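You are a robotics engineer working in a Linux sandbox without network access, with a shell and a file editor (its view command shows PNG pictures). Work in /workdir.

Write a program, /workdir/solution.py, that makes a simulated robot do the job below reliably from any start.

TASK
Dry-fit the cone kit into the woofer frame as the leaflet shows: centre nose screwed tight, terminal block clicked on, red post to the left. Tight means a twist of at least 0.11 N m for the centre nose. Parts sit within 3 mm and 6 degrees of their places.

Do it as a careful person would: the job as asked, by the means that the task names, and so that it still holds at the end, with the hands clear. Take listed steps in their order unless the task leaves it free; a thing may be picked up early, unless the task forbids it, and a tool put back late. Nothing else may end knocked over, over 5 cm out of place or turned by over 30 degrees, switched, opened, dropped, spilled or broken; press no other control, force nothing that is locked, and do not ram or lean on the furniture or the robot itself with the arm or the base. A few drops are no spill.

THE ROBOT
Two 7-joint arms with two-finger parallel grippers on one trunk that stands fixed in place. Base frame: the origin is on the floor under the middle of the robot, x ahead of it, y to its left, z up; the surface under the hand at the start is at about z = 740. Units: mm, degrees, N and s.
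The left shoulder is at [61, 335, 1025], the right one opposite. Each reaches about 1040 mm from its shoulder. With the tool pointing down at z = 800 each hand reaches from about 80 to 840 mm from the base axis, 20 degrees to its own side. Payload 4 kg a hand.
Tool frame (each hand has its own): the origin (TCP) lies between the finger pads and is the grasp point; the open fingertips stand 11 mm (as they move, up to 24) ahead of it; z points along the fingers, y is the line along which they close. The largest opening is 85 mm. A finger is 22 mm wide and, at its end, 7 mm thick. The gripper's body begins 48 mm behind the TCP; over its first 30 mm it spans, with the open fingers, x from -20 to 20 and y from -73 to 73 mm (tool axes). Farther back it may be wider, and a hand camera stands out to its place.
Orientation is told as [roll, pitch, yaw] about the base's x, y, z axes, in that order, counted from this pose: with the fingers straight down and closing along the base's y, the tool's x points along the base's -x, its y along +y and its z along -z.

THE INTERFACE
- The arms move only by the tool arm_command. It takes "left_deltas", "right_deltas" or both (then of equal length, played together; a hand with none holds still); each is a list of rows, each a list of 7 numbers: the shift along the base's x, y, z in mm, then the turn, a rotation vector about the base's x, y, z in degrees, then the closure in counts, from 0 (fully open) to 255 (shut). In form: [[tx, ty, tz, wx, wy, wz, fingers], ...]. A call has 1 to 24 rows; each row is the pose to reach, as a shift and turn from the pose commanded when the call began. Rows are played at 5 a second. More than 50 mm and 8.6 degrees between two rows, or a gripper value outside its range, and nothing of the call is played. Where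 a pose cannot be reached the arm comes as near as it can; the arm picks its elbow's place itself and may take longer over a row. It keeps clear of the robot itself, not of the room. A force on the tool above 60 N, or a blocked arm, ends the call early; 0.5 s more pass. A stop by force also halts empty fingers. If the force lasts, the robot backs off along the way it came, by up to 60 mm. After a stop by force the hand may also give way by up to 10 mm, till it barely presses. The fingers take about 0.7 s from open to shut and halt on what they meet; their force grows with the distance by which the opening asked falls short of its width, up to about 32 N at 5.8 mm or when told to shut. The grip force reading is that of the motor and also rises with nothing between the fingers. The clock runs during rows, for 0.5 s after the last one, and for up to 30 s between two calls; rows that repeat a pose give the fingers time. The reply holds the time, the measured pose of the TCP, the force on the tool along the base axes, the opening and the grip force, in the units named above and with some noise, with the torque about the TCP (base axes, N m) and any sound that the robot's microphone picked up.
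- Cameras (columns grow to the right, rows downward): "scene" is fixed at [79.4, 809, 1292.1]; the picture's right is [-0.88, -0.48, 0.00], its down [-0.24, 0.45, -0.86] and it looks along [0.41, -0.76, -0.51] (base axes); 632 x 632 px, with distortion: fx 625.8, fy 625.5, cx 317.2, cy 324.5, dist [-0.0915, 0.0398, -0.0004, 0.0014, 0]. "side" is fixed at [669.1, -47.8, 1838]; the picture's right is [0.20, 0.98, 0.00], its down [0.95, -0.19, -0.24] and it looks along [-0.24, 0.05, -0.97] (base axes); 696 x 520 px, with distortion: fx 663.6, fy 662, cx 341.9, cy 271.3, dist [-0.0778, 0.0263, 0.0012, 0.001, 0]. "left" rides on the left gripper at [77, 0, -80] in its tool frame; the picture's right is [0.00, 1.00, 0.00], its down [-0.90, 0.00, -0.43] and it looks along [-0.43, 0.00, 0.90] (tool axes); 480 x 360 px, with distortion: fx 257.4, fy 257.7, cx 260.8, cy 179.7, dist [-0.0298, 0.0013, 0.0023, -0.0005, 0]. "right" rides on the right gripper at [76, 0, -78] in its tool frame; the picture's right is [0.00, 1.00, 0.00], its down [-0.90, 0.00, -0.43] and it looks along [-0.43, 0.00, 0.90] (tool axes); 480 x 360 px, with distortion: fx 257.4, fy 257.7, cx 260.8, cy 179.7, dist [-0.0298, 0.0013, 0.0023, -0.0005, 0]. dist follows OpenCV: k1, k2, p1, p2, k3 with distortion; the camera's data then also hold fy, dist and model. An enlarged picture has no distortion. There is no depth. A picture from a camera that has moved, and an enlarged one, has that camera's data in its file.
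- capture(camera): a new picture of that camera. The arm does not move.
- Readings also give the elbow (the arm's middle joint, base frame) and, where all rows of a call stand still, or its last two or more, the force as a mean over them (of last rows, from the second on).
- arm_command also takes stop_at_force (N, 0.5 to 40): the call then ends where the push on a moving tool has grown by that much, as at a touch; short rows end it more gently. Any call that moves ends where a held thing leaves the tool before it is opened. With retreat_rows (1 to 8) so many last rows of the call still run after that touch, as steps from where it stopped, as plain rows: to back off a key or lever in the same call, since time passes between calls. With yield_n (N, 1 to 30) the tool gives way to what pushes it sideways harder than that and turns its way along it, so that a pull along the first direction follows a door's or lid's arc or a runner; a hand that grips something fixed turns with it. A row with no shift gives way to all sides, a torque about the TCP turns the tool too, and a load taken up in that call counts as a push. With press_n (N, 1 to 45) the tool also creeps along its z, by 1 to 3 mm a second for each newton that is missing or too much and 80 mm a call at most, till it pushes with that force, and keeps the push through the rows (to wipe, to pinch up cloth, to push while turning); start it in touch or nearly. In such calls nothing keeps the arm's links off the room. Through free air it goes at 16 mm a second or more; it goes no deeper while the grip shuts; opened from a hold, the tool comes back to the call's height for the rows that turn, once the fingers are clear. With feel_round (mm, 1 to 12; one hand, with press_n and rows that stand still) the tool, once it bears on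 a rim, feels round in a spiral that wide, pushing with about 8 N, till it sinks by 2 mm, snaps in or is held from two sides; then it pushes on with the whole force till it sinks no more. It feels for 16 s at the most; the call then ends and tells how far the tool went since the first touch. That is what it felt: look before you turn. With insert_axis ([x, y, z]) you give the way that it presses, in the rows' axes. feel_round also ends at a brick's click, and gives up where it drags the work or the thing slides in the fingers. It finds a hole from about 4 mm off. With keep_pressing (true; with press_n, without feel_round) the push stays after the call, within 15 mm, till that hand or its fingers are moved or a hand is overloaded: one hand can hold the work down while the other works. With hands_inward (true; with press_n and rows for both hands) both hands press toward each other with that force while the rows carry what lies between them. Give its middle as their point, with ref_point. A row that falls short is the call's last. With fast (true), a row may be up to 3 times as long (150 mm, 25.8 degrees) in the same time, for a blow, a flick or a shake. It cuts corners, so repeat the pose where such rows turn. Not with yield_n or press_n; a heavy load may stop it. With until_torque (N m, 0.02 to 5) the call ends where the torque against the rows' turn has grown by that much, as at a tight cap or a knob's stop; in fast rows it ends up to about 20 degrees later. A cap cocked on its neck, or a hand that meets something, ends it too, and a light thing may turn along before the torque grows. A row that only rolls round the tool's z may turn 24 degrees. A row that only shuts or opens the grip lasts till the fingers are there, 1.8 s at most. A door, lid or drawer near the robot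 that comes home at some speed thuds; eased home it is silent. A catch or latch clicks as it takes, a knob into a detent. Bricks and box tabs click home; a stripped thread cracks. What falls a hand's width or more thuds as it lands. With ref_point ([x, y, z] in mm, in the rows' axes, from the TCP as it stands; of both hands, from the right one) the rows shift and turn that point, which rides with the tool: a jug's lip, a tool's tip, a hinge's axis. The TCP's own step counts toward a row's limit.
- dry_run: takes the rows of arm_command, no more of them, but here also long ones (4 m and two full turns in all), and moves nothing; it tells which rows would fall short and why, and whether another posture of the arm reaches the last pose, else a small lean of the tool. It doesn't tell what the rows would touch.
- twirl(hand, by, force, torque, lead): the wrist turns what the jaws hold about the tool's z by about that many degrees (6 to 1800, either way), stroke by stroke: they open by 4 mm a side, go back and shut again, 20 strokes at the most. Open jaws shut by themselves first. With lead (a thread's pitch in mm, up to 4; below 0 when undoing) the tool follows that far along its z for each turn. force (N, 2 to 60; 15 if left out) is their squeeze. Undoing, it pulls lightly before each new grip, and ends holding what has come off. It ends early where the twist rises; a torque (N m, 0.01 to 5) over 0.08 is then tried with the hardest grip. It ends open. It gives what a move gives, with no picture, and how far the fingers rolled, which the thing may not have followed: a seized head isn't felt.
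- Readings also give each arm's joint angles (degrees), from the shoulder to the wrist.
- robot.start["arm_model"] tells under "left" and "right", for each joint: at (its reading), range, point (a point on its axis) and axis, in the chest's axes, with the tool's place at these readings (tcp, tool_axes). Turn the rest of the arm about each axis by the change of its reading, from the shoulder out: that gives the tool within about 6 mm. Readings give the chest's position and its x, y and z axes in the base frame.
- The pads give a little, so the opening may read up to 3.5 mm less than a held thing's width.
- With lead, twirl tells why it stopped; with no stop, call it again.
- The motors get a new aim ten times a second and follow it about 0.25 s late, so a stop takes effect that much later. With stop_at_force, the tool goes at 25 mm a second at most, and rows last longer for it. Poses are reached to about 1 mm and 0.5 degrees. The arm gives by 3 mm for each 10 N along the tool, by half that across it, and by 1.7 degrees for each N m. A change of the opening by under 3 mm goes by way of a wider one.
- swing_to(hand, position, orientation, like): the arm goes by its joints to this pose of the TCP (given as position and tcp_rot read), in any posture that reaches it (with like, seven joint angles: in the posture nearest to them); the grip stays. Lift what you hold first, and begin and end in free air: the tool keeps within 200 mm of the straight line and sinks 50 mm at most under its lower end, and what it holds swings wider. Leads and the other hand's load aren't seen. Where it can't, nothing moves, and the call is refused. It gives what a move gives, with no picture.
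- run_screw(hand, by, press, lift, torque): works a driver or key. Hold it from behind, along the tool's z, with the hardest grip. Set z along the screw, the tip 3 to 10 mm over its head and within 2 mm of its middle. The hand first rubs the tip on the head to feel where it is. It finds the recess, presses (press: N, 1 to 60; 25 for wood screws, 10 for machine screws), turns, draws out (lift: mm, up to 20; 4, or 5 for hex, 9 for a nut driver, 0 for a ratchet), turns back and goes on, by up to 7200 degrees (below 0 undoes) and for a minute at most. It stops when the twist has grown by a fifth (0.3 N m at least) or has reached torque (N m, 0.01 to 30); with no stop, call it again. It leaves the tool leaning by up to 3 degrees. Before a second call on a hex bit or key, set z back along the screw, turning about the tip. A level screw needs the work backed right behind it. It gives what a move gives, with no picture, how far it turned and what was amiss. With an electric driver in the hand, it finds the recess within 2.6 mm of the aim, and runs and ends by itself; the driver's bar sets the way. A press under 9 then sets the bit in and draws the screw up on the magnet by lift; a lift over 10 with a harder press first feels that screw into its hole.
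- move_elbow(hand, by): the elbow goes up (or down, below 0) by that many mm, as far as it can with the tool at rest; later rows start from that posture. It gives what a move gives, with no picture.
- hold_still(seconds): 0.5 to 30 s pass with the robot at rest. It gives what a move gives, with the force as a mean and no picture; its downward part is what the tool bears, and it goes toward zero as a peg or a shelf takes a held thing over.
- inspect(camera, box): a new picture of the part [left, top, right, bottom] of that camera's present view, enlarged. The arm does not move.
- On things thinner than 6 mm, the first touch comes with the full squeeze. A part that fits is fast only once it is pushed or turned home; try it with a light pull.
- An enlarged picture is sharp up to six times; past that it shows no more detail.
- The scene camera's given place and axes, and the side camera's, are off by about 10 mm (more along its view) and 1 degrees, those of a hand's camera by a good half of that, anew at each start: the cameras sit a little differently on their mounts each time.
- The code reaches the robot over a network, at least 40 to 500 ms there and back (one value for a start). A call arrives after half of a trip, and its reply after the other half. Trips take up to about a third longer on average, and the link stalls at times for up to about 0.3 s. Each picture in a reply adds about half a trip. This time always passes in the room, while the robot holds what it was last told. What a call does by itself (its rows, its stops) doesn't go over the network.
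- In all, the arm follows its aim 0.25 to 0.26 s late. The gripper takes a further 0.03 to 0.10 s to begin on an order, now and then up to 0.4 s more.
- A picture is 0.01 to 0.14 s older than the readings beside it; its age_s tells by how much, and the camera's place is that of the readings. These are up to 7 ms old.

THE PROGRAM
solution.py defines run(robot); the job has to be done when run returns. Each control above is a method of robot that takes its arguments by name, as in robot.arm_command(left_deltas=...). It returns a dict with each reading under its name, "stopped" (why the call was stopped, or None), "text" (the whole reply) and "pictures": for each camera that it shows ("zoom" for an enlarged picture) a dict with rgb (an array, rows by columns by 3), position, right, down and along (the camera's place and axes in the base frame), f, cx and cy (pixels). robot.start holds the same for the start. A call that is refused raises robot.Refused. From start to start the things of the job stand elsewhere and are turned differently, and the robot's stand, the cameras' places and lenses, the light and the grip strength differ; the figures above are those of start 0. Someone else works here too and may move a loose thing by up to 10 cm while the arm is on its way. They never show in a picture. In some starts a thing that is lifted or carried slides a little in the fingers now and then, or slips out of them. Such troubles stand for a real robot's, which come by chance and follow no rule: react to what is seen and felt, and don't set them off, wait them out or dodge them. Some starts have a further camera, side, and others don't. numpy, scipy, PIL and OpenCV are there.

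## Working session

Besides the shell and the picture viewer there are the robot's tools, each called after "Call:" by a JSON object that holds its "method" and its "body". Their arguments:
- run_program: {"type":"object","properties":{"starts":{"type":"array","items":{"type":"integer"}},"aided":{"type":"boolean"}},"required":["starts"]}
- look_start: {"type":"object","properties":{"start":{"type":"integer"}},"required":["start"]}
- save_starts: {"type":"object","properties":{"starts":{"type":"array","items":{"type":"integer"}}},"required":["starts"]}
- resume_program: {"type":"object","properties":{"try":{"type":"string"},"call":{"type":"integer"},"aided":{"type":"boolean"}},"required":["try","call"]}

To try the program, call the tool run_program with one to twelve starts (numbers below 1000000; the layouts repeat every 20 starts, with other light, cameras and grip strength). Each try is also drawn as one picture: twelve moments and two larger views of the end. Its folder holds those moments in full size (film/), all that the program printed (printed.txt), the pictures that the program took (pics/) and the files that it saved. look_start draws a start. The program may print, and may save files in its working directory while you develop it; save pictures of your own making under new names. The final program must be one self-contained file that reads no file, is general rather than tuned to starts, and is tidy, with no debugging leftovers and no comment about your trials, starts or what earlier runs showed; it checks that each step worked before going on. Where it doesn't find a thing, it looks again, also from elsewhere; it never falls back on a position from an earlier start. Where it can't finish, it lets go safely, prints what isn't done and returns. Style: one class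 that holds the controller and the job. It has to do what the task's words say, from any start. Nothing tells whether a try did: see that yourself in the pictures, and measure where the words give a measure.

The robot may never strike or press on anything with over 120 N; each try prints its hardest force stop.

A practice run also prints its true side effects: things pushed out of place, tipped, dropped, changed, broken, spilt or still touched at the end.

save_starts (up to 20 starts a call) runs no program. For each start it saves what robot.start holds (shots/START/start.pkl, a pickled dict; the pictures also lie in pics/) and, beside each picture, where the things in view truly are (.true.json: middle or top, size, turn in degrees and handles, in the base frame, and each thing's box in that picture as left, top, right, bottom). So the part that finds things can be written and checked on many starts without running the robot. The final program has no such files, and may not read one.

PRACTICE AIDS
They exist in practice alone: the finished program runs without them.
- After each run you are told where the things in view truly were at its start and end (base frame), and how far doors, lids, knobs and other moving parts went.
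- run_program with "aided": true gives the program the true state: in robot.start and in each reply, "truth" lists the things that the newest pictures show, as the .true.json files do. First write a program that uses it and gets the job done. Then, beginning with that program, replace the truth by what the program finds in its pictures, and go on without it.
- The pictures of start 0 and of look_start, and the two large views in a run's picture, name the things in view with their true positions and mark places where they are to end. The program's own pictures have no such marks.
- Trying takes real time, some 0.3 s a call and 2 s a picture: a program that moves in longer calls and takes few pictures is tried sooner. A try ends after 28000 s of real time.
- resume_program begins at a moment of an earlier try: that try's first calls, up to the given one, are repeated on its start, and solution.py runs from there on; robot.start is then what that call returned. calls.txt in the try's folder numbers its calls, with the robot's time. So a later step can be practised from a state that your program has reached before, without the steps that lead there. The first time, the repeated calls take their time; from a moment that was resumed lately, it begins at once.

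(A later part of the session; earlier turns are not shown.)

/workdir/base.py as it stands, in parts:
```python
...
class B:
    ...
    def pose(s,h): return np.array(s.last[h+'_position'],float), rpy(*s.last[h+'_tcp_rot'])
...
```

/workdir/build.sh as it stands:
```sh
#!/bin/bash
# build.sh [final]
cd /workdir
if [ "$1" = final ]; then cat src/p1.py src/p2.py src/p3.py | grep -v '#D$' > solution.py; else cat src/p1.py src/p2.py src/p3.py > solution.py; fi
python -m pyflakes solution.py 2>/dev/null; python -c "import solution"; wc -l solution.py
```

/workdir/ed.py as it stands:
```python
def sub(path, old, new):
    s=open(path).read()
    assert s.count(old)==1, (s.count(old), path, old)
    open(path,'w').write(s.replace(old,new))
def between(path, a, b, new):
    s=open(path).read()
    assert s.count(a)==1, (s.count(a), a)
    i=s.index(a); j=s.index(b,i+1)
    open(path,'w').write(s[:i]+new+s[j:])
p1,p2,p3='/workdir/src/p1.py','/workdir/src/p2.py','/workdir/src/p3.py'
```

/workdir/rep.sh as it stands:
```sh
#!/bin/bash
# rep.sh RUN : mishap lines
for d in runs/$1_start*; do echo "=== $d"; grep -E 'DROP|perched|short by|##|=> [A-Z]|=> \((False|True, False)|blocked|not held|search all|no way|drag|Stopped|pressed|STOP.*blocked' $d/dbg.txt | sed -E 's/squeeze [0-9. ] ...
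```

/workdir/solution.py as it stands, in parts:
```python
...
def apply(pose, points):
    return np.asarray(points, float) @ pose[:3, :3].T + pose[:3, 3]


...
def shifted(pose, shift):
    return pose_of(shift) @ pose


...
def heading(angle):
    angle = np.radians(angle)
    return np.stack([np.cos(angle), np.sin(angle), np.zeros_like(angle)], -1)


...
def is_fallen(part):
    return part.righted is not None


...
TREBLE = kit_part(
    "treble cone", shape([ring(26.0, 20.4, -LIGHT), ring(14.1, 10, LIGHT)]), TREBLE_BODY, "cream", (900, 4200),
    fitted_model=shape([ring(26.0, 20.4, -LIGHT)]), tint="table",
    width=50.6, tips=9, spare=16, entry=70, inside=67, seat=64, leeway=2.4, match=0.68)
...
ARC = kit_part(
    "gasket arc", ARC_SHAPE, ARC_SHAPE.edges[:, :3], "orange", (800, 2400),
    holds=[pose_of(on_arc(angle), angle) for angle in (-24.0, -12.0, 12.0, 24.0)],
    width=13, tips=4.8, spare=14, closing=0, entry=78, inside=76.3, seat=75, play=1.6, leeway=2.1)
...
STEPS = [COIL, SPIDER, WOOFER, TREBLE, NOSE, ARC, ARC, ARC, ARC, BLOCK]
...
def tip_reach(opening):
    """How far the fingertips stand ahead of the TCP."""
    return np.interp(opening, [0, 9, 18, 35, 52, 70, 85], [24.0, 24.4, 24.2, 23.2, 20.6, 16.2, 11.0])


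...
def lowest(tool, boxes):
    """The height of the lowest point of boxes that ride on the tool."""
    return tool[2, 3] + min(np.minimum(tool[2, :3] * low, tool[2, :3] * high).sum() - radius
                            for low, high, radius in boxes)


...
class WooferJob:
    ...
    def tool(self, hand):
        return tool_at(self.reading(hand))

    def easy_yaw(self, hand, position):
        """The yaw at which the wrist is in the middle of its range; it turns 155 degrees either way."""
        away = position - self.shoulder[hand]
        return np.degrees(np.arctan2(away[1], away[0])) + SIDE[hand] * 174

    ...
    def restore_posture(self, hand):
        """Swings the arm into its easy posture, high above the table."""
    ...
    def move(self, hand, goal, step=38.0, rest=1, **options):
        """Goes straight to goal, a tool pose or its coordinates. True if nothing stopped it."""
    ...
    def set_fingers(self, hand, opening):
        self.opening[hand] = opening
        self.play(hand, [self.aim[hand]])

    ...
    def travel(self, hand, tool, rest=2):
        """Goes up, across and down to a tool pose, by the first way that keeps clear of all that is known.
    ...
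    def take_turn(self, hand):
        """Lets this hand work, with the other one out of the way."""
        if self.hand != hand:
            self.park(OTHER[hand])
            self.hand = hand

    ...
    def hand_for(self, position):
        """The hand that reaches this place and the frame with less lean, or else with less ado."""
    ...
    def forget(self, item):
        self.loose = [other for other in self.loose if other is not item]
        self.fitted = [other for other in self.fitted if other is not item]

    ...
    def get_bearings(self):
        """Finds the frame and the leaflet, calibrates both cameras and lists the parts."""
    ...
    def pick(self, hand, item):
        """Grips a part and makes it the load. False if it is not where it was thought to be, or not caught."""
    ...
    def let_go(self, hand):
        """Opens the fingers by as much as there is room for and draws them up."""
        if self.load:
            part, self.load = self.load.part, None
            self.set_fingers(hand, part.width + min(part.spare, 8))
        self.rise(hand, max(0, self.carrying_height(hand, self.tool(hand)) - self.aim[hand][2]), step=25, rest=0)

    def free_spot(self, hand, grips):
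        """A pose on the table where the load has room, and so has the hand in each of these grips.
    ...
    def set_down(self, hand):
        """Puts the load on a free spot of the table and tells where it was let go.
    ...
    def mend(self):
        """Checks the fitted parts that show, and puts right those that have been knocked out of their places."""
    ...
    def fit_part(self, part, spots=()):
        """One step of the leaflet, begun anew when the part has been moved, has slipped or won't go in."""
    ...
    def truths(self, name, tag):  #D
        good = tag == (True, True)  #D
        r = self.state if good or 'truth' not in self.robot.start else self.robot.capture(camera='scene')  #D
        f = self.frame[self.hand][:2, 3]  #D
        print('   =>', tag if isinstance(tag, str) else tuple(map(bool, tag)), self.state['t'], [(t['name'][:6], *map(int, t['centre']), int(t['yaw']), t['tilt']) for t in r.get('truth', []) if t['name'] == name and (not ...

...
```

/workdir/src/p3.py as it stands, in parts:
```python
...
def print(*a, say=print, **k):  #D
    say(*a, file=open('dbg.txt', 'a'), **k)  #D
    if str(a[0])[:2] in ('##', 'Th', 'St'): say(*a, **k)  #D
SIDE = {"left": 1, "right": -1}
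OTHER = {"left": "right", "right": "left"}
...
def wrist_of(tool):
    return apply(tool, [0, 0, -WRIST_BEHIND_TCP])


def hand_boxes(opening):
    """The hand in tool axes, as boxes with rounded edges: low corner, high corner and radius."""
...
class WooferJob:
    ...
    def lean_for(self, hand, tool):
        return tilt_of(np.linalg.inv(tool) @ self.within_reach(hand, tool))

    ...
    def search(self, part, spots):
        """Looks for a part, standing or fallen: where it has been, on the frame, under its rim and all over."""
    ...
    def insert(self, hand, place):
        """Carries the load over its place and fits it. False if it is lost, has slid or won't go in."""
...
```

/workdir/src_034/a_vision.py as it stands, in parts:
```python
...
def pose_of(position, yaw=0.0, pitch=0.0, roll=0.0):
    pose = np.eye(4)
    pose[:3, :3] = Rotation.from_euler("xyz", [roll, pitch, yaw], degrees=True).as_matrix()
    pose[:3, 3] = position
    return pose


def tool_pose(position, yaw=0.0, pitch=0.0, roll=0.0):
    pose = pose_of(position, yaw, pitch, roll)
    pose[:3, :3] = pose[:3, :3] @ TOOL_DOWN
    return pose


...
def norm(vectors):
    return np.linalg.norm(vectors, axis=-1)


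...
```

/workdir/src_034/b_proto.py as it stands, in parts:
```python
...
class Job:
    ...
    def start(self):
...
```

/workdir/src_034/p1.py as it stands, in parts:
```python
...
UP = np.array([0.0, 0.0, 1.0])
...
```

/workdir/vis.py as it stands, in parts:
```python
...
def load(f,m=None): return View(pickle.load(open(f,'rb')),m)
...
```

```bash
cd /workdir; sed -i 's/DROP|perched/SHORT|DROP|perched/' rep.sh; ./rep.sh 037 200 20; grep -h tighten runs/037*/dbg.txt | cut -c1-90; grep -h 'check gasket' runs/037_start402/dbg.txt | cut -c1-100; python - <<'EOF'
import re,glob,numpy as np
v=[]
for f in glob.glob('/workdir/runs/037*/dbg.txt')+glob.glob('/workdir/runs/029*/dbg.txt'):
    for l in open(f):
        m=re.search(r'check gasket q([\d.]+) \[ *(\S+) +(\S+) *\] (\S+)',l)
        if m: v.append([float(x) for x in m.groups()])
v=np.array(v); print(len(v), v.mean(0), v.std(0), np.sort(np.hypot(v[:,1],v[:,2]))[-15:])
EOF
```

```text
=== runs/037_start400
=== runs/037_start401
=== runs/037_start402
=== runs/037_start403
 => MISSED 220.3 []
=== runs/037_start404
=== runs/037_start405
 => MISSED 184.1 []
=== runs/037_start406
 => MISSED 233.3 []
 => MOVED 262.8 []
 SHORT right 293.8 [ 262. 199. 768. -210. 20. -0.] [ 2. -1. 1. -0. -7. -0.] row 4 (row 4: the arm would meet the robot's body; short by 1.0 mm and 3.0 degrees)
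 SHORT right 294.6 [ 262. 199. 768. -210. 20. 0.] [ 11. -6. 0. -0. -35. 0.] row 1 (row 1: the arm would meet the robot's body; short by 4.0 mm and 8.0 degrees)
 SHORT right 295.4 [ 262. 199. 769. -210. 20. -0.] [ 5. -3. 3. -0. -17. -0.] row 1 (row 1: the arm would meet the robot's body; short by 3.0 mm and 6.0 degrees)
 SHORT right 296.2 [ 262. 199. 768. -210. 20. -0.] [ 11. -5. 5. -0. -34. -0.] row 1 (row 1: the arm would meet the robot's body; short by 9.0 mm and 8.0 degrees)
 => MOVED 322.2 []
 => MOVED 389.9 []
=== runs/037_start407
=== runs/037_start408
=== runs/037_start409
=== runs/037_start410
=== runs/037_start411
   tighten -1.2 [0.03, -0.02, 0.04] 22.7 72.8 stopped in row 4 (right hand): the torque gr
   tighten -4.3 [-0.02, 0.01, -0.08] 22.6 73.3 stopped in row 10 (right hand): the torque 
   tighten -0.8 [0.01, -0.02, -0.02] 22.7 71.0 stopped in row 4 (right hand): the torque g
   tighten -0.5 [-0.04, -0.02, -0.11] 22.9 72.8 stopped in row 3 (right hand): the torque 
   tighten -8.8 [0.07, -0.03, 0.16] 22.6 72.5  
   tighten -1.0 [-0.01, -0.02, 0.08] 22.1 72.5 stopped in row 3 (right hand): the torque g
   tighten -0.8 [0.0, -0.01, 0.04] 22.7 72.4 stopped in row 4 (left hand): the torque grew
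   tighten -2.5 [0.02, 0.01, 0.03] 22.8 72.8 stopped in row 7 (right hand): the torque gre
   tighten -8.9 [-0.09, 0.12, 0.18] 22.7 72.4  
   tighten -0.8 [-0.01, 0.0, 0.03] 22.7 72.1 stopped in row 4 (right hand): the torque gre
   tighten -0.4 [-0.03, -0.02, -0.04] 22.7 73.8 stopped in row 3 (right hand): the torque 
   tighten -9.0 [-0.1, 0.05, 0.14] 22.4 72.1  
   tighten -5.0 [-0.06, 0.08, 0.19] 22.4 72.1  
   check gasket q0.81 [-1.2  0.3] -1.0 True frame q0.69 [-0.2 -0.4] -0.6 #41
   check gasket q0.95 [-0.1 -0.5] -0.7 True frame q0.74 [0.2 0.8] -0.6 #45
   check gasket q0.67 [-0.2 -0.4] 0.4 True frame q0.71 [0.4 0.7] -0.8 #49
   check gasket q0.84 [0.3 0.3] -1.1 True frame q0.71 [0.1 0.6] -0.9 #53
   check gasket q0.80 [-1.2  1.2] 0.5 True frame q0.62 [-0.1  0.1] -0.5 #58
   check gasket q0.91 [ 0.4 -0.3] -0.6 True frame q0.62 [-0.1  0.1] -0.5 #58
   check gasket q0.95 [ 0.2 -1.9] -0.6 True frame q0.62 [-0.1  0.1] -0.5 #58
   check gasket q0.75 [-0.8 -0.7] -1.5 True frame q0.62 [-0.1  0.1] -0.5 #58
192 [ 0.84125    -0.00208333 -0.11302083 -0.0421875 ] [0.09991403 0.68037661 0.69939501 0.70025398] [1.48660687 1.52643375 1.52643375 1.58113883 1.62788206 1.65529454
 1.67630546 1.69705627 1.70293864 1.70293864 1.82482876 1.86010752
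 1.91049732 2.28473193 2.47386338]
```

```bash
cd /workdir; sed -n 22,52p runs/037_start406/dbg.txt | cut -c1-250; grep -n -B8 -A12 'check gasket q[0-9.]* \[ *[-0-9.]* *-\?2\.[0-9]*\]\|check gasket q[0-9.]* \[ *-\?2\.' runs/0{29,37}*/dbg.txt | cut -c1-170 | head -70
```

```text
   => (True, True) 150.8 [] [-430.  149.]
woofer cone left t 160.9 at [478. 317. 805.  90.   0.   0.] grip [ 0.  0. 34. 90.  0.  0.] room 135 20 plain look q0.85 [-0.7  0.6] #26
   squeeze 3.0 32.9 6.2   squeeze 7.5 32.9 21.8   hand 32.9 q0.93 [0.2 1.3] -0.0 [] #27
   frame q0.72 [-0.  -0.7] 0.3 yaw 90 #28
   probe [0. 0.] [0.0, -0.7, 0.1, 63.5] 32.9 
   lower [-0.6, 0.4, 0.1, 48.4] 32.9 
   check woofer q1.00 [-0.5  0.8] 0.0 True frame q0.88 [ 0.5 -0.3] 0.0 #29
   => (True, True) 185.4 [] [-430.  149.]
treble cone right t 196.4 at [ 496. -221.  793.  -90.    0.    0.] grip [  0.   0.  30. -90.   0.   0.] room 30 20 plain look q0.90 [ 0.3 -0.3] #30
   squeeze 3.0 50.6 8.6   squeeze 7.5 50.1 21.8   hand 50.1 q0.94 [0.4 1. ] 0.0 [] #31
   frame q1.00 [0.1 0.4] -0.3 yaw -90 #32
   probe [0. 0.] [-0.9, 0.1, -0.2, 64.7] 50.1 
   lower [0.1, -0.3, 0.3, 64.7] 50.1 
   check treble q1.00 [ 0.2 -0.7] -0.0 True frame q0.90 [-0.3  0.4] 0.1 #33
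   => (True, True) 218.6 [] [-430.  149.]
centre nose right t 224.5 at [ 566. -270.  817. -150.    0.    0.] grip [   0.    0.   39. -150.    0.    0.] room 22 19 plain look q0.89 [-2.4  1.2] #34
   squeeze 3.0 22.4 8.7   STOP right 231.5 [ 561.9 -269.4  887.3 -149.8    0.1    0. ] 19.1 stopped in row 5 (right hand): the held thing left the tool; the commanded pose is now the measured one None
   => MISSED 233.3 [] [-430.  149.]
   search centre nose [ 566. -270.  740.] 13 [(array([ 587., -307.]), -105, 1, 0.74)] #35
   check treble q1.00 [ 0.2 -0.7] -0.0 True frame q0.90 [0.2 0.2] 0.1 #36
centre nose right t 248.7 at [ 587. -307.  799. -105.   -0.    0.] grip [ 0.  0. 27.  0.  0.  0.] room 26 20 plain look q0.86 [-0.7 -1.5] #37
   squeeze 3.0 22.7 9.0   set down [268. 194. 740.] 150.0 [array([-0., -0., 27.,  0., -0.,  0.]), array([20.,  0., 23.,  0., 55.,  0.]), array([ -7.,   0.,  39.,   0., -22.,   0.])] 252.5
   STOP right 256.6 [ 587.4 -307.7  873.1 -106.7    0.3    0. ] 19.6 stopped in row 5 (right hand): the held thing left the tool; the commanded pose is now the measured one None
   UNFLIP right 258.4 [-6.8, 40.0, -15.3, 83.6, 11.2, 57.9, 62.4]
   UNFLIPPED 250 262.8 [-0.4, 12.5, -15.0, 86.6, 3.2, 81.1, 75.3] None
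   => MOVED 262.8 [] [-430.  149.]
   search centre nose [ 587. -308.  873.] 13 [(array([ 592., -297.]), -108, 1, 0.66)] #38
centre nose right t 271.9 at [ 592. -297.  799. -108.    0.   -0.] grip [ 0.  0. 27.  0.  0.  0.] room 19 18 plain look q0.83 [-1.2 -1.9] #39
   squeeze 3.0 22.8 8.9   set down [268. 194. 740.] 150.0 [array([ 1., -0., 27., -0., -0., -0.]), array([20.,  0., 23.,  0., 55.,  0.]), array([ -7.,   0.,  39.,   0., -22.,   0.])] 276.2
   down 291.4 [ 0.5  0.5 -0.  -0.2  0.1 -0.2] [78.0, 52.2, 18.2, 80.9, -19.3, 49.7, -84.2] 22.8 stopped in row 8 (right hand): the force on the tool changed
   SHORT right 293.8 [ 262.  199.  768. -210.   20.   -0.] [ 2. -1.  1. -0. -7. -0.] row 4 (row 4: the arm would meet the robot's body; short by 1.0 mm and 3.0 degrees)
runs/029_start300/dbg.txt-55-   => MISSED 490.6 [] [-431.  152.]
runs/029_start300/dbg.txt-56-   search gasket arc [ 462. -409.  740.] [(array([ 350., -274.]), 154, 0, 1.0), (array([ 418., -152.]), -52, 0, 1.0), (array([ 516., -353.]),
runs/029_start300/dbg.txt-57-gasket arc right t 507.7 at [ 350. -274.  786. -116.    0.    0.] grip [ 0.  0. 29. 90.  0.  0.] room 89 look q0.97 [1.9 0.9] #44
runs/029_start300/dbg.txt-58-   squeeze 3.0 13.4 12.0   squeeze 7.5 13.4 22.2   hand 13.4 q0.77 [0.9 1. ] 1.5 [] #45
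runs/029_start300/dbg.txt-59-   frame q0.50 [ 2.  -0.5] -0.0 yaw -180 #46
runs/029_start300/dbg.txt-60-   probe [0. 0.] [0.7, -0.3, 0.0, 78.5] 13.4 
runs/029_start300/dbg.txt-61-   probe [-1.   0.5] [-0.6, -0.1, 0.0, 75.0] 13.4 
runs/029_start300/dbg.txt-62-   lip [-0.7, -0.3, -0.1, 75.5] [-1.7, -0.8, 0.0] True   eased [-2.0, 0.2, 0.0, 75.8] [0.0, -0.2, 0.3]
runs/029_start300/dbg.txt:63:   check gasket q0.91 [-2.1 -0.9] 1.1 True frame q0.72 [-1.4  0.4] -0.1 #47
runs/029_start300/dbg.txt-64-   => (True, True) 543.3 [] [-431.  152.]
runs/029_start300/dbg.txt-65-gasket arc right t 552.6 at [ 417. -152.  786. -142.    0.    0.] grip [  0.   0.  29. -90.   0.   0.] room 69 look q1.00 [0.9 0.4] #48
runs/029_start300/dbg.txt-66-   squeeze 3.0 13.5 12.4   squeeze 7.5 13.5 22.3   hand 13.5 q0.86 [0.6 2.6] -1.4 [] #49
runs/029_start300/dbg.txt-67-   frame q0.57 [-0.5 -0.2] 0.0 yaw -180 #50
runs/029_start300/dbg.txt-68-   probe [0. 0.] [-0.3, 0.3, -0.1, 75.1] 13.5 
runs/029_start300/dbg.txt-69-   lip [1.4, -0.4, 0.0, 75.2] [-0.4, 1.5, -0.2] True   eased [0.7, -0.6, -0.1, 76.4] [0.2, -0.1, 0.4]
runs/029_start300/dbg.txt-70-   check gasket q0.85 [-0.1 -0.7] -0.7 True frame q0.75 [0.2 0.5] -0.1 #51
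runs/029_start300/dbg.txt-71-   => (True, True) 581.2 [] [-431.  152.]
runs/029_start300/dbg.txt-72-gasket arc right t 592.0 at [ 516. -353.  786. -240.   -0.   -0.] grip [  0.   0.  29. -90.   0.   0.] room 77 look q0.99 [-0.8 -0.1] #52
runs/029_start300/dbg.txt-73-   squeeze 3.0 13.3 11.8   STOP right 603.5 [549.7  56.2 903.7 -91.2  -0.5  -0.2] 11.4 stopped in row 12 (right hand): the held thing left th
runs/029_start300/dbg.txt-74-   => MISSED 605.3 [] [-431.  152.]
runs/029_start300/dbg.txt-75-   search gasket arc [ 516. -353.  740.] [] #53
--
runs/029_start300/dbg.txt-96-   squeeze 7.5 32.1 22.5   hand 32.1 q0.87 [-0.9 -0.4] -1.1 [] #65
runs/029_start300/dbg.txt-97-   frame q1.00 [0.3 1.2] 0.1 yaw 0 #66
runs/029_start300/dbg.txt-98-   probe [0. 0.] [0.9, -0.1, 0.4, 71.4] 32.1 snap
runs/029_start300/dbg.txt-99-   press 71.3 snap
runs/029_start300/dbg.txt-100-   ELBOW right 757.1 [ 355.3 -237.8 1310. ] 62 [262.9, -182.9, 1364.2] [-0.5 -0.8 -3.  -0.1  0.4 -0.1] None
runs/029_start300/dbg.txt-101-   check termin q0.76 [-0.4 -0.1] -0.1 True frame q0.62 [-0.  -1.2] -0.3 #67
runs/029_start300/dbg.txt-102-   => (True, True) 760.9 [] [-431.  152.]
runs/029_start300/dbg.txt-103-   check gasket q0.76 [-0.3  1.2] 0.4 True frame q0.60 [-0.1 -0. ] -0.3 #68
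runs/029_start300/dbg.txt:104:   check gasket q0.93 [-2.4 -0.6] 0.9 True frame q0.60 [-0.1 -0. ] -0.3 #68
runs/029_start300/dbg.txt-105-   check gasket q0.94 [ 0.5 -1. ] -0.5 True frame q0.60 [-0.1 -0. ] -0.3 #68
runs/029_start300/dbg.txt-106-   check gasket q0.73 [ 0.7 -1.1] -0.4 True frame q0.60 [-0.1 -0. ] -0.3 #68
runs/029_start300/dbg.txt-107-   check termin q0.73 [-0.4 -0.2] 0.2 True frame q0.60 [-0.1 -0. ] -0.3 #68
runs/029_start300/dbg.txt-108-The woofer is dry-fitted.
```

```bash
cd /workdir; sed -n 53,80p runs/037_start406/dbg.txt | cut -c1-250
```

```text
   STOP right 293.8 [ 261.9  198.6  768.4 -210.1   20.1   -0.1] 38.6 None None
   SHORT right 294.6 [ 262.  199.  768. -210.   20.    0.] [ 11.  -6.   0.  -0. -35.   0.] row 1 (row 1: the arm would meet the robot's body; short by 4.0 mm and 8.0 degrees)
   STOP right 294.6 [ 262.3  198.6  768.5 -210.1   20.     0. ] 38.6 None None
   SHORT right 295.4 [ 262.  199.  769. -210.   20.   -0.] [  5.  -3.   3.  -0. -17.  -0.] row 1 (row 1: the arm would meet the robot's body; short by 3.0 mm and 6.0 degrees)
   SHORT right 296.2 [ 262.  199.  768. -210.   20.   -0.] [ 11.  -5.   5.  -0. -34.  -0.] row 1 (row 1: the arm would meet the robot's body; short by 9.0 mm and 8.0 degrees)
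   squeeze 3.0 22.3 9.0   down 305.9 [-1.2  0.9 -3.   0.   0.4 -0.2] [56.8, 52.2, 1.4, 81.9, -29.6, 51.3, -66.1] 22.3 stopped in row 13 (right hand): the force on the tool change
   UNFLIP right 310.7 [56.7, 43.8, 3.2, 78.4, -26.8, 62.0, -70.8]
   UNFLIPPED 250 322.2 [1.6, 12.6, -12.5, 86.2, 2.7, 81.5, 75.5] None
   => MOVED 322.2 [] [-430.  149.]
   search centre nose [273. 192. 776.] 13 [(array([261., 199.]), 138, 1, 0.65)] #40
centre nose left t 336.0 at [261. 199. 798. 138.   0.   0.] grip [ 0.  0. 27.  0.  0.  0.] room 79 19 plain look q0.65 [-0.9  0.3] #41
   squeeze 3.0 22.3 6.8   set down [414. 243. 740.] -120.0 [array([-0.,  0., 27., -0.,  0.,  0.]), array([20.,  0., 23.,  0., 55.,  0.]), array([ -7.,   0.,  39.,   0., -22.,   0.])] 340.7
   down 354.4 [-1.1 -0.4  1.   0.3 -0.   0.1] [18.5, 35.3, 6.4, 122.5, -9.3, 22.5, -64.7] 22.3 stopped in row 8 (left hand): the force on the tool changed 
   squeeze 3.0 22.4 7.3   ELBOW left 365.8 [  46.7  -60.9 1177.6] 106 [203.5, 27.2, 1279.8] [-0.4 -0.1 -0.5  0.  -0.   0. ] None
   down 374.1 [-0.3 -0.3  1.   0.2 -0.1  0.1] [-27.3, 46.9, -36.6, 111.7, 10.1, 39.0, -70.7] 22.4 stopped in row 11 (left hand): the force on the tool changed
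   UNFLIP left 378.9 [-32.7, 37.2, -42.3, 106.6, 5.0, 53.7, -68.8]
   UNFLIPPED 250 389.9 [-2.0, 13.0, -17.3, 86.1, 3.9, 81.6, 74.3] None
   => MOVED 389.9 [] [-430.  149.]
   search centre nose [417. 249. 780.] 13 [(array([415., 245.]), 0, 0, 0.78)] #42
centre nose left t 397.9 at [415. 245. 817.  45.   0.   0.] grip [ 0.  0. 39. 45.  0.  0.] room 96 20 plain look q0.79 [0.1 1.1] #43
   squeeze 3.0 22.7 8.0   squeeze 7.5 22.7 21.7   hand 22.7 q0.94 [0.8 0.6] 0.0 [] #44
   frame q0.87 [-0.1 -0.7] 0.0 yaw 45 #45
   probe [0. 0.] [-0.4, -0.2, -0.2, 78.6] 22.7 
   lower [-0.2, -0.2, -0.2, 78.7] 22.7 
   twirl 475.1 720.0 [430.4  10.3 855.8  44.8  -0.3   0.1] 77.1 None
   twirl 533.6 720.0 [430.6  10.4 854.6  44.6   0.1   0.4] 75.9 None
   twirl 592.1 720.0 [430.5  10.6 851.2  43.8   0.8  -0.6] 72.5 None
   twirl 605.7 31.0 [429.6   9.  850.8  66.4  -0.2  -0.2] 72.1 the twist at the wrist rose to the torque asked for
```

View /workdir/runs/037_start406/film.png

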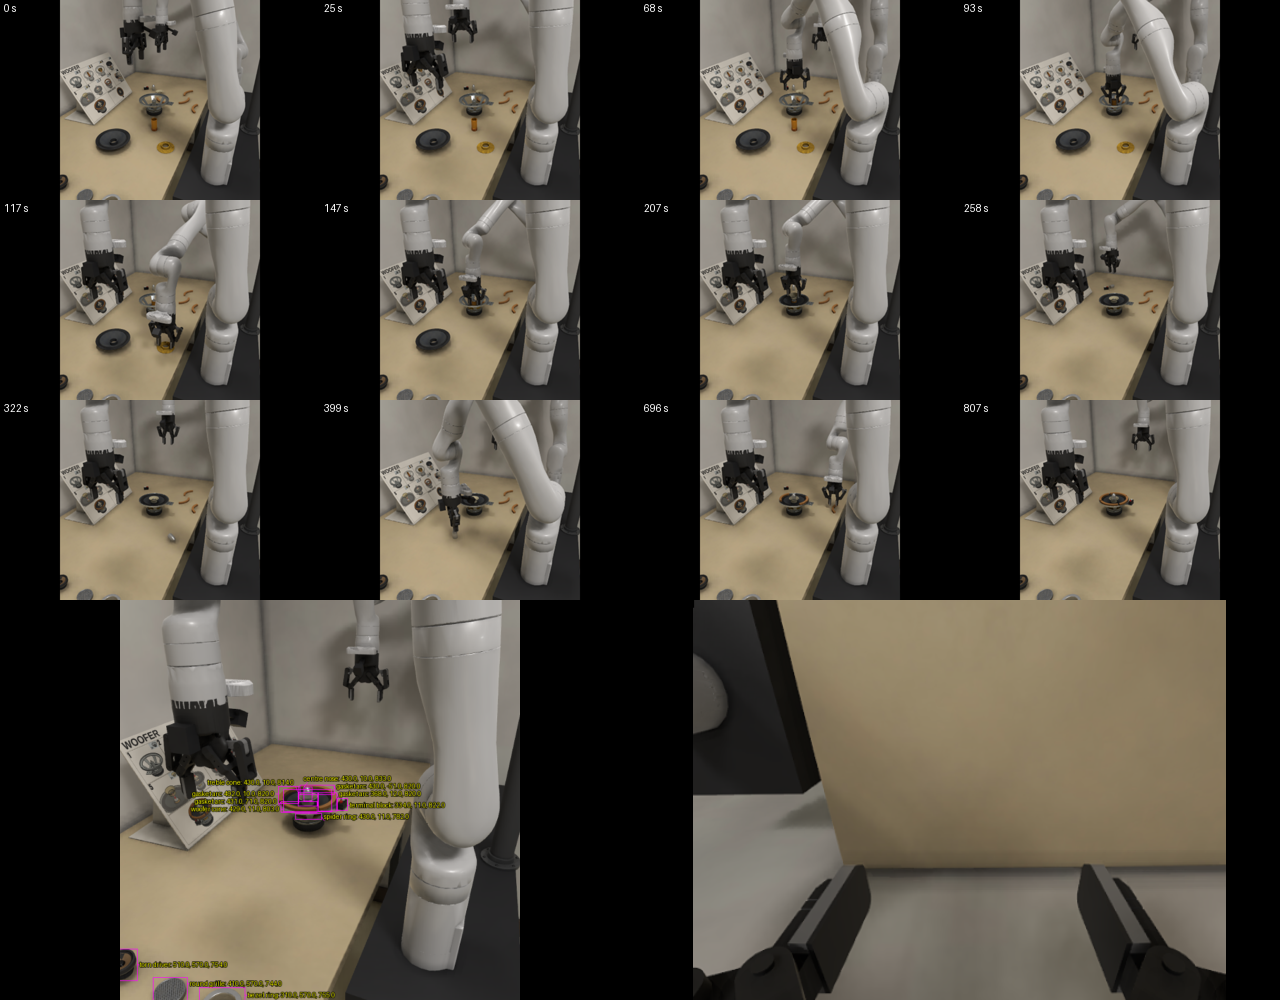

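```bash
cd /workdir; cp -r src src_037; cat > /tmp/e.py <<'EOF'
import sys; sys.path.insert(0,'/workdir')
from ed import *
between(p3,'        def appeal(spot):','        poses = [pose_of(spot, yaw) for spot in sorted','''        def crowding(point):
            other_arm = np.linspace(self.shoulder[OTHER[hand]], self.aim[OTHER[hand]][:3], 8)
            return max(240 - norm((other_arm - point)[:, :2]).min(), 0)

        def appeal(spot):
            both_reach = all(self.lean_for(each, tool_pose(spot + 30 * UP)) < 0.1 for each in SIDE)
            room = min(norm((obstacles - spot)[:, :2]).min() - part.radius, 90)
            stretch = norm((spot - self.shoulder[hand])[:2])
            awkward = max(stretch - 580, 0) + leans * (max(460 - stretch, 0) + max(SIDE[hand] * spot[1] - 230, 0))
            return (room + 30 * both_reach - 0.05 * norm((spot - self.aim[hand][:3])[:2]) - 0.3 * awkward
                    - 0.6 * crowding(spot))

        def merit(pose):
            inward = SIDE[hand] * np.cross(pose[:3, 3] - self.shoulder[hand], UP)
            tools = [pose @ grip for grip in grips]
            swing = sum(wrist_of(tool) - pose[:3, 3] for tool in tools) @ inward / norm(inward)
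            return (min(self.merit(hand, tool, hand_boxes(part.width + part.spare), obstacles)
                        - 10 * self.lean_for(hand, tool) - 2 * crowding(wrist_of(tool)) for tool in tools)
                    + 0.3 * appeal(pose[:3, 3]) + 0.4 * swing * leans)

''')
EOF
python /tmp/e.py; ./build.sh; sed -n 1,80p src/x_drop.py
```

```text
1677 solution.py


class DropTest(WooferJob):
    def tell(self, name, tag):
        r = self.robot.capture(camera='side' if 'side' in self.robot.start['pictures'] else 'scene')
        print('##', tag, self.state['t'], [(t['name'][:6], *map(int, t['centre']), int(t['yaw']), t['tilt']) for t in r.get('truth', []) if t['name'] == name])

    def tumble(self, part, rng):
        self.search(part, [])
        item = self.choose(part)
        hand = self.hand_for(item.pose[:3, 3])
        self.take_turn(hand)
        ok = self.pick(hand, item)
        self.loose = [o for o in self.loose if o is not item]
        if not ok:
            self.let_go(hand)
            return item.pose[:3, 3]
        grip = np.linalg.inv(self.load.pose)
        lean = pose_of([0, 0, 0], pitch=0)
        spot = self.free_spot(hand, [grip])
        tool = spot @ grip
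        spot = self.free_spot(hand, [grip, tool_pose([0, 0, 70], coordinates(grip, 0)[3], 45)])
        self.travel(hand, shifted(spot @ grip, 70 * UP))
        c = self.aim[hand].copy(); c[4] = rng.uniform(40, 55); c[5] = rng.uniform(-20, 20) * (rng.random() < 0.4); c[2] -= rng.uniform(10, 45)
        self.move(hand, c)
        self.load = None
        self.set_fingers(hand, 70)
        self.play(hand, [self.aim[hand]] * 5)
        self.let_go(hand)
        return spot[:3, 3]

    def recover(self, part, spots):
        for _ in range(5):
            self.search(part, spots)
            item = self.choose(part)
            if item.part is part:
                return
            hand = self.hand_for(item.pose[:3, 3])
            self.take_turn(hand)
            picked, spots = self.pick(hand, item), [item.pose[:3, 3]]
            self.loose = [o for o in self.loose if o is not item]
            if picked:
                spots = [self.set_down(hand), *spots]
            else:
                self.let_go(hand)
            self.tell(part.name, 'turned')

    def run(self):
        rng = np.random.default_rng(int(abs(self.robot.start['left_position'][0] * 10 + self.robot.start['right_position'][1] * 7)))
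        self.get_bearings()
        for part in PLAN:
            try:
                spot = self.tumble(part, rng)
                self.tell(part.name, 'dropped')
                self.recover(part, [spot])
                self.tell(part.name, 'END')
            except RuntimeError as e:
                print('## FAILED', e)
        try:
            for part in STEPS if FULL else 1 / 0:
                self.fit_part(part)
            item = [i for i in self.fitted if i.part is ARC][int(rng.integers(4))]
            self.fitted = [o for o in self.fitted if o is not item]
            print('## PERCHED TEST')
            self.fit_part(ARC, [self.frame[self.hand][:3, 3]])
            print('## astray', len(self.astray([item for item in self.fitted if item.part in (ARC, BLOCK)])))
        except (RuntimeError, ZeroDivisionError) as e:
            print('## FAILED', e)
        self.let_go(self.hand)
        self.park(self.hand)


PLAN, FULL = [BLOCK, COIL, NOSE, BLOCK, COIL, TREBLE], False


def run(robot):
    DropTest(robot).run()
```

```bash
cd /workdir; cat > src/x_edge.py <<'EOF'


class EdgeTest(WooferJob):
    def tell(self, near, tag):
        r = self.robot.capture(camera='side' if 'side' in self.robot.start['pictures'] else 'scene')
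        ts = [t for t in r.get('truth', []) if t['name'] == ARC.name and norm((t['centre'] - near)[:2]) < 70]
        print('   T', tag, self.state['t'], [(*map(int, t['centre']), int(t['yaw']), t['tilt']) for t in ts])
        return any(60 < t['tilt'] < 120 for t in ts)

    def stand(self, rng, spots):
        self.search(ARC, spots)
        item = min((i for i in self.loose if i.part is ARC), key=lambda i: norm(i.pose[:3, 3] - (spots[0] if spots else [450, -250, 740])))
        hand = self.hand_for(item.pose[:3, 3])
        self.take_turn(hand)
        ok = self.pick(hand, item)
        self.forget(item)
        if not ok:
            self.let_go(hand)
            return item.pose[:3, 3]
        grip = pose_of([0, 0, 0], pitch=rng.choice([-1, 1]) * rng.uniform(62, 72)) @ np.linalg.inv(self.load.pose)
        grip = shifted(grip, (5 - lowest(grip, hand_boxes(30))) * UP)
        spot = self.free_spot(hand, [grip])
        self.travel(hand, spot @ grip)
        self.load = None
        self.set_fingers(hand, 40)
        self.move(hand, self.tool(hand) @ pose_of([0, 0, -50]), step=6, rest=0)
        self.let_go(hand)
        self.restore_posture(hand)
        return spot[:3, 3]

    def recover(self, spots):
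        for _ in range(3):
            self.search(ARC, spots)
            items = [i for i in self.loose if is_fallen(i.part)]
            if not items:
                break
            item = items[0]
            hand = self.hand_for(item.pose[:3, 3])
            self.take_turn(hand)
            picked, spots = self.pick(hand, item), [item.pose[:3, 3]]
            self.forget(item)
            if picked:
                spots = [self.set_down(hand), *spots]
            else:
                self.let_go(hand)
            self.tell(spots[0], 'turned')
        return spots

    def cock(self, rng):
        hand = self.hand
        middle = apply(self.frame[hand], (TREBLE.seat + 12 + tip_reach(50)) * UP)
        tool, self.opening[hand] = tool_pose(middle, self.easy_yaw(hand, middle) + rng.uniform(-90, 90)), 64
        self.travel(hand, tool)
        self.set_fingers(hand, 45)
        self.move(hand, shifted(tool, 7.5 * UP), step=1, stop_at_force=4)
        self.move(hand, shifted(tool, 7.5 * UP + 3.2 * heading(rng.uniform(0, 360))), step=0.5, stop_at_force=3)
        self.set_fingers(hand, 62)
        self.let_go(hand)
        self.truths(TREBLE.name, 'COCKED')
        self.mend()
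        self.truths(TREBLE.name, 'MENDED')

    def run(self):
        rng = np.random.default_rng(int(abs(self.robot.start['left_position'][0] * 10 + self.robot.start['right_position'][1] * 7)))
        self.get_bearings()
        try:
            for part in STEPS[:5]:
                self.fit_part(part)
            for _ in range(3):
                self.cock(rng)
            spots = []
            for _ in range(7):
                spots = [self.stand(rng, spots)]
                if self.tell(spots[0], 'dropped'):
                    spots = self.recover(spots)
        except RuntimeError as e:
            print('## FAILED', e)


def run(robot):
    EdgeTest(robot).run()
EOF
./build.sh; cat src/x_edge.py >> solution.py; ls shots/*/pics | head -20; for s in 0 1 2 3 4 5 8 9; do ls runs/037_start40$s/pics | grep -c side; done
```

```text
1677 solution.py
shots/0/pics:
000_left.json
000_left.png
000_left.true.json
000_right.json
000_right.png
000_right.true.json
000_scene.json
000_scene.png
000_scene.true.json
000_side.json
000_side.png
000_side.true.json
x.pkl
y.pkl

shots/1/pics:
000_left.json
000_left.png
000_left.true.json
2
2
2
2
2
2
2
2
```

Call:
{"method": "run_program", "body": {"starts": [400,404,407,411], "aided": true}}

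```text
start 400: the program ran to its end; ended at 838 s after 370 calls; force stops 0; side effects: none; picture: runs/038_start400/film.png
truly, at the start (base frame, mm): voice coil middle [595.0, -3.0, 769.0], turned 69.0 degrees; spider ring middle [417.0, 442.0, 746.0], turned -2.0 degrees; woofer cone middle [387.0, 259.0, 755.0], turned -1.0 degrees; treble cone middle [548.0, -85.0, 750.0], turned 114.0 degrees; gasket arc middle [414.0, -143.0, 745.0], turned -142.0 degrees; gasket arc middle [470.0, -402.0, 745.0], turned 118.0 degrees; gasket arc middle [543.0, -230.0, 745.0], turned 81.0 degrees; gasket arc middle [359.0, -275.0, 745.0], turned 64.0 degrees; centre nose middle [660.0, -270.0, 760.0], turned 178.0 degrees; terminal block middle [642.0, -324.0, 750.0], turned -57.0 degrees; woofer frame middle [466.0, 60.0, 782.0], turned -90.0 degrees
truly, at the end (base frame, mm): voice coil middle [476.0, 70.0, 781.0], turned 66.0 degrees; spider ring middle [477.0, 71.0, 782.0], turned -8.0 degrees; woofer cone middle [476.0, 71.0, 803.0], turned -5.0 degrees; treble cone middle [477.0, 70.0, 814.0], turned 108.0 degrees; gasket arc middle [414.0, -143.0, 745.0], turned -142.0 degrees; gasket arc middle [470.0, -402.0, 745.0], turned 118.0 degrees; gasket arc middle [482.0, -226.0, 745.0], turned 3.0 degrees; gasket arc middle [359.0, -275.0, 745.0], turned 64.0 degrees; centre nose middle [477.0, 70.0, 833.0], turned 154.0 degrees; terminal block middle [642.0, -324.0, 750.0], turned -57.0 degrees; bezel ring middle [360.0, 620.0, 755.0], turned -90.0 degrees; round grille middle [460.0, 620.0, 744.0], turned -90.0 degrees; torn driver middle [560.0, 620.0, 754.0], turned -90.0 degrees; woofer frame middle [464.0, 71.0, 782.0], turned -95.0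 degrees

start 404: the program ran to its end; ended at 1041 s after 473 calls; force stops 0; side effects: none; picture: runs/038_start404/film.png
truly, at the start (base frame, mm): voice coil middle [379.0, 235.0, 769.0], turned 60.0 degrees; spider ring middle [277.0, 303.0, 746.0], turned -95.0 degrees; woofer cone middle [515.0, 346.0, 755.0], turned -94.0 degrees; treble cone middle [562.0, 4.0, 750.0], turned -35.0 degrees; gasket arc middle [300.0, -147.0, 745.0], turned 76.0 degrees; gasket arc middle [381.0, -444.0, 745.0], turned -157.0 degrees; gasket arc middle [406.0, -340.0, 745.0], turned 86.0 degrees; gasket arc middle [394.0, -197.0, 745.0], turned -35.0 degrees; centre nose middle [544.0, -210.0, 760.0], turned -97.0 degrees; terminal block middle [591.0, -265.0, 750.0], turned -97.0 degrees; woofer frame middle [416.0, 10.0, 782.0], turned -90.0 degrees; leaflet middle [730.0, -62.0, 873.0], turned -89.0 degrees
truly, at the end (base frame, mm): voice coil middle [429.0, 11.0, 781.0], turned 56.0 degrees; spider ring middle [430.0, 10.0, 782.0], turned -95.0 degrees; woofer cone middle [430.0, 12.0, 803.0], turned -89.0 degrees; treble cone middle [429.0, 11.0, 814.0], turned -40.0 degrees; gasket arc middle [300.0, -147.0, 745.0], turned 76.0 degrees; gasket arc middle [381.0, -444.0, 745.0], turned -157.0 degrees; gasket arc middle [406.0, -340.0, 745.0], turned 86.0 degrees; gasket arc middle [402.0, -200.0, 745.0], turned 104.0 degrees; centre nose middle [430.0, 10.0, 833.0], turned -133.0 degrees; terminal block middle [591.0, -265.0, 750.0], turned -97.0 degrees; round grille middle [410.0, 570.0, 744.0], turned -90.0 degrees; bezel ring middle [310.0, 570.0, 755.0], turned -90.0 degrees; torn driver middle [510.0, 570.0, 754.0], turned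 -90.0 degrees; driver middle [390.0, 670.0, 754.0], turned -90.0 degrees; woofer frame middle [416.0, 10.0, 782.0], turned -91.0 degrees; leaflet middle [730.0, -62.0, 873.0], turned -89.0 degrees
## mend treble cone

start 407: the program ran to its end; ended at 954 s after 411 calls; force stops 0; side effects: none; picture: runs/038_start407/film.png
truly, at the start (base frame, mm): voice coil middle [536.0, 89.0, 769.0], turned 59.0 degrees; spider ring middle [399.0, 273.0, 746.0], turned -167.0 degrees; woofer cone middle [561.0, 291.0, 755.0], turned 56.0 degrees; treble cone middle [457.0, -219.0, 750.0], turned -96.0 degrees; gasket arc middle [317.0, -14.0, 745.0], turned -62.0 degrees; gasket arc middle [389.0, -449.0, 745.0], turned -96.0 degrees; gasket arc middle [661.0, -311.0, 745.0], turned -38.0 degrees; gasket arc middle [312.0, -137.0, 745.0], turned -119.0 degrees; centre nose middle [636.0, -179.0, 760.0], turned -34.0 degrees; terminal block middle [443.0, -367.0, 750.0], turned -144.0 degrees; woofer frame middle [467.0, -40.0, 782.0], turned -90.0 degrees
truly, at the end (base frame, mm): voice coil middle [481.0, -41.0, 781.0], turned 59.0 degrees; spider ring middle [481.0, -41.0, 782.0], turned -167.0 degrees; woofer cone middle [480.0, -40.0, 803.0], turned 56.0 degrees; treble cone middle [480.0, -41.0, 814.0], turned -90.0 degrees; gasket arc middle [317.0, -14.0, 745.0], turned -62.0 degrees; gasket arc middle [389.0, -449.0, 745.0], turned -96.0 degrees; gasket arc middle [661.0, -311.0, 745.0], turned -38.0 degrees; gasket arc middle [357.0, -233.0, 745.0], turned 29.0 degrees; centre nose middle [480.0, -40.0, 833.0], turned -73.0 degrees; terminal block middle [443.0, -367.0, 750.0], turned -144.0 degrees; bezel ring middle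 [360.0, 520.0, 755.0], turned -90.0 degrees; round grille middle [460.0, 520.0, 744.0], turned -90.0 degrees; torn driver middle [560.0, 520.0, 754.0], turned -90.0 degrees; driver middle [440.0, 620.0, 754.0], turned -90.0 degrees; woofer frame middle [467.0, -40.0, 782.0], turned -90.0 degrees

start 411: the program ran to its end; ended at 895 s after 368 calls; force stops 0; side effects: none; picture: runs/038_start411/film.png
truly, at the start (base frame, mm): voice coil middle [412.0, 182.0, 769.0], turned -105.0 degrees; spider ring middle [339.0, 481.0, 746.0], turned 157.0 degrees; woofer cone middle [542.0, 311.0, 755.0], turned 62.0 degrees; treble cone middle [598.0, -122.0, 750.0], turned 82.0 degrees; gasket arc middle [312.0, 226.0, 745.0], turned 113.0 degrees; gasket arc middle [304.0, -159.0, 745.0], turned -89.0 degrees; gasket arc middle [477.0, -245.0, 745.0], turned -52.0 degrees; gasket arc middle [454.0, -135.0, 745.0], turned 144.0 degrees; centre nose middle [527.0, -54.0, 760.0], turned -27.0 degrees; terminal block middle [552.0, -188.0, 750.0], turned 23.0 degrees; woofer frame middle [466.0, 60.0, 782.0], turned -90.0 degrees; leaflet middle [795.0, 120.0, 873.0], turned -93.0 degrees; torn driver middle [560.0, 620.0, 754.0], turned -90.0 degrees; round grille middle [460.0, 620.0, 744.0], turned -90.0 degrees; bezel ring middle [360.0, 620.0, 755.0], turned -90.0 degrees
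truly, at the end (base frame, mm): voice coil middle [480.0, 61.0, 781.0], turned -108.0 degrees; spider ring middle [481.0, 61.0, 782.0], turned 156.0 degrees; woofer cone middle [480.0, 60.0, 803.0], turned 60.0 degrees; treble cone middle [480.0, 61.0, 814.0], turned 87.0 degrees; gasket arc middle [312.0, 226.0, 745.0], turned 113.0 degrees; gasket arc middle [304.0, -159.0, 745.0], turned -89.0 degrees; gasket arc middle [401.0, 50.0, 745.0], turned -46.0 degrees; gasket arc middle [454.0, -135.0, 745.0], turned 144.0 degrees; centre nose middle [481.0, 61.0, 833.0], turned -44.0 degrees; terminal block middle [552.0, -188.0, 750.0], turned 23.0 degrees; woofer frame middle [467.0, 62.0, 782.0], turned -92.0 degrees; bezel ring middle [360.0, 620.0, 755.0], turned -90.0 degrees; round grille middle [460.0, 620.0, 744.0], turned -90.0 degrees; torn driver middle [560.0, 620.0, 754.0], turned -90.0 degrees; driver middle [440.0, 720.0, 754.0], turned -90.0 degrees; leaflet middle [795.0, 120.0, 873.0], turned -93.0 degrees
## mend treble cone
```

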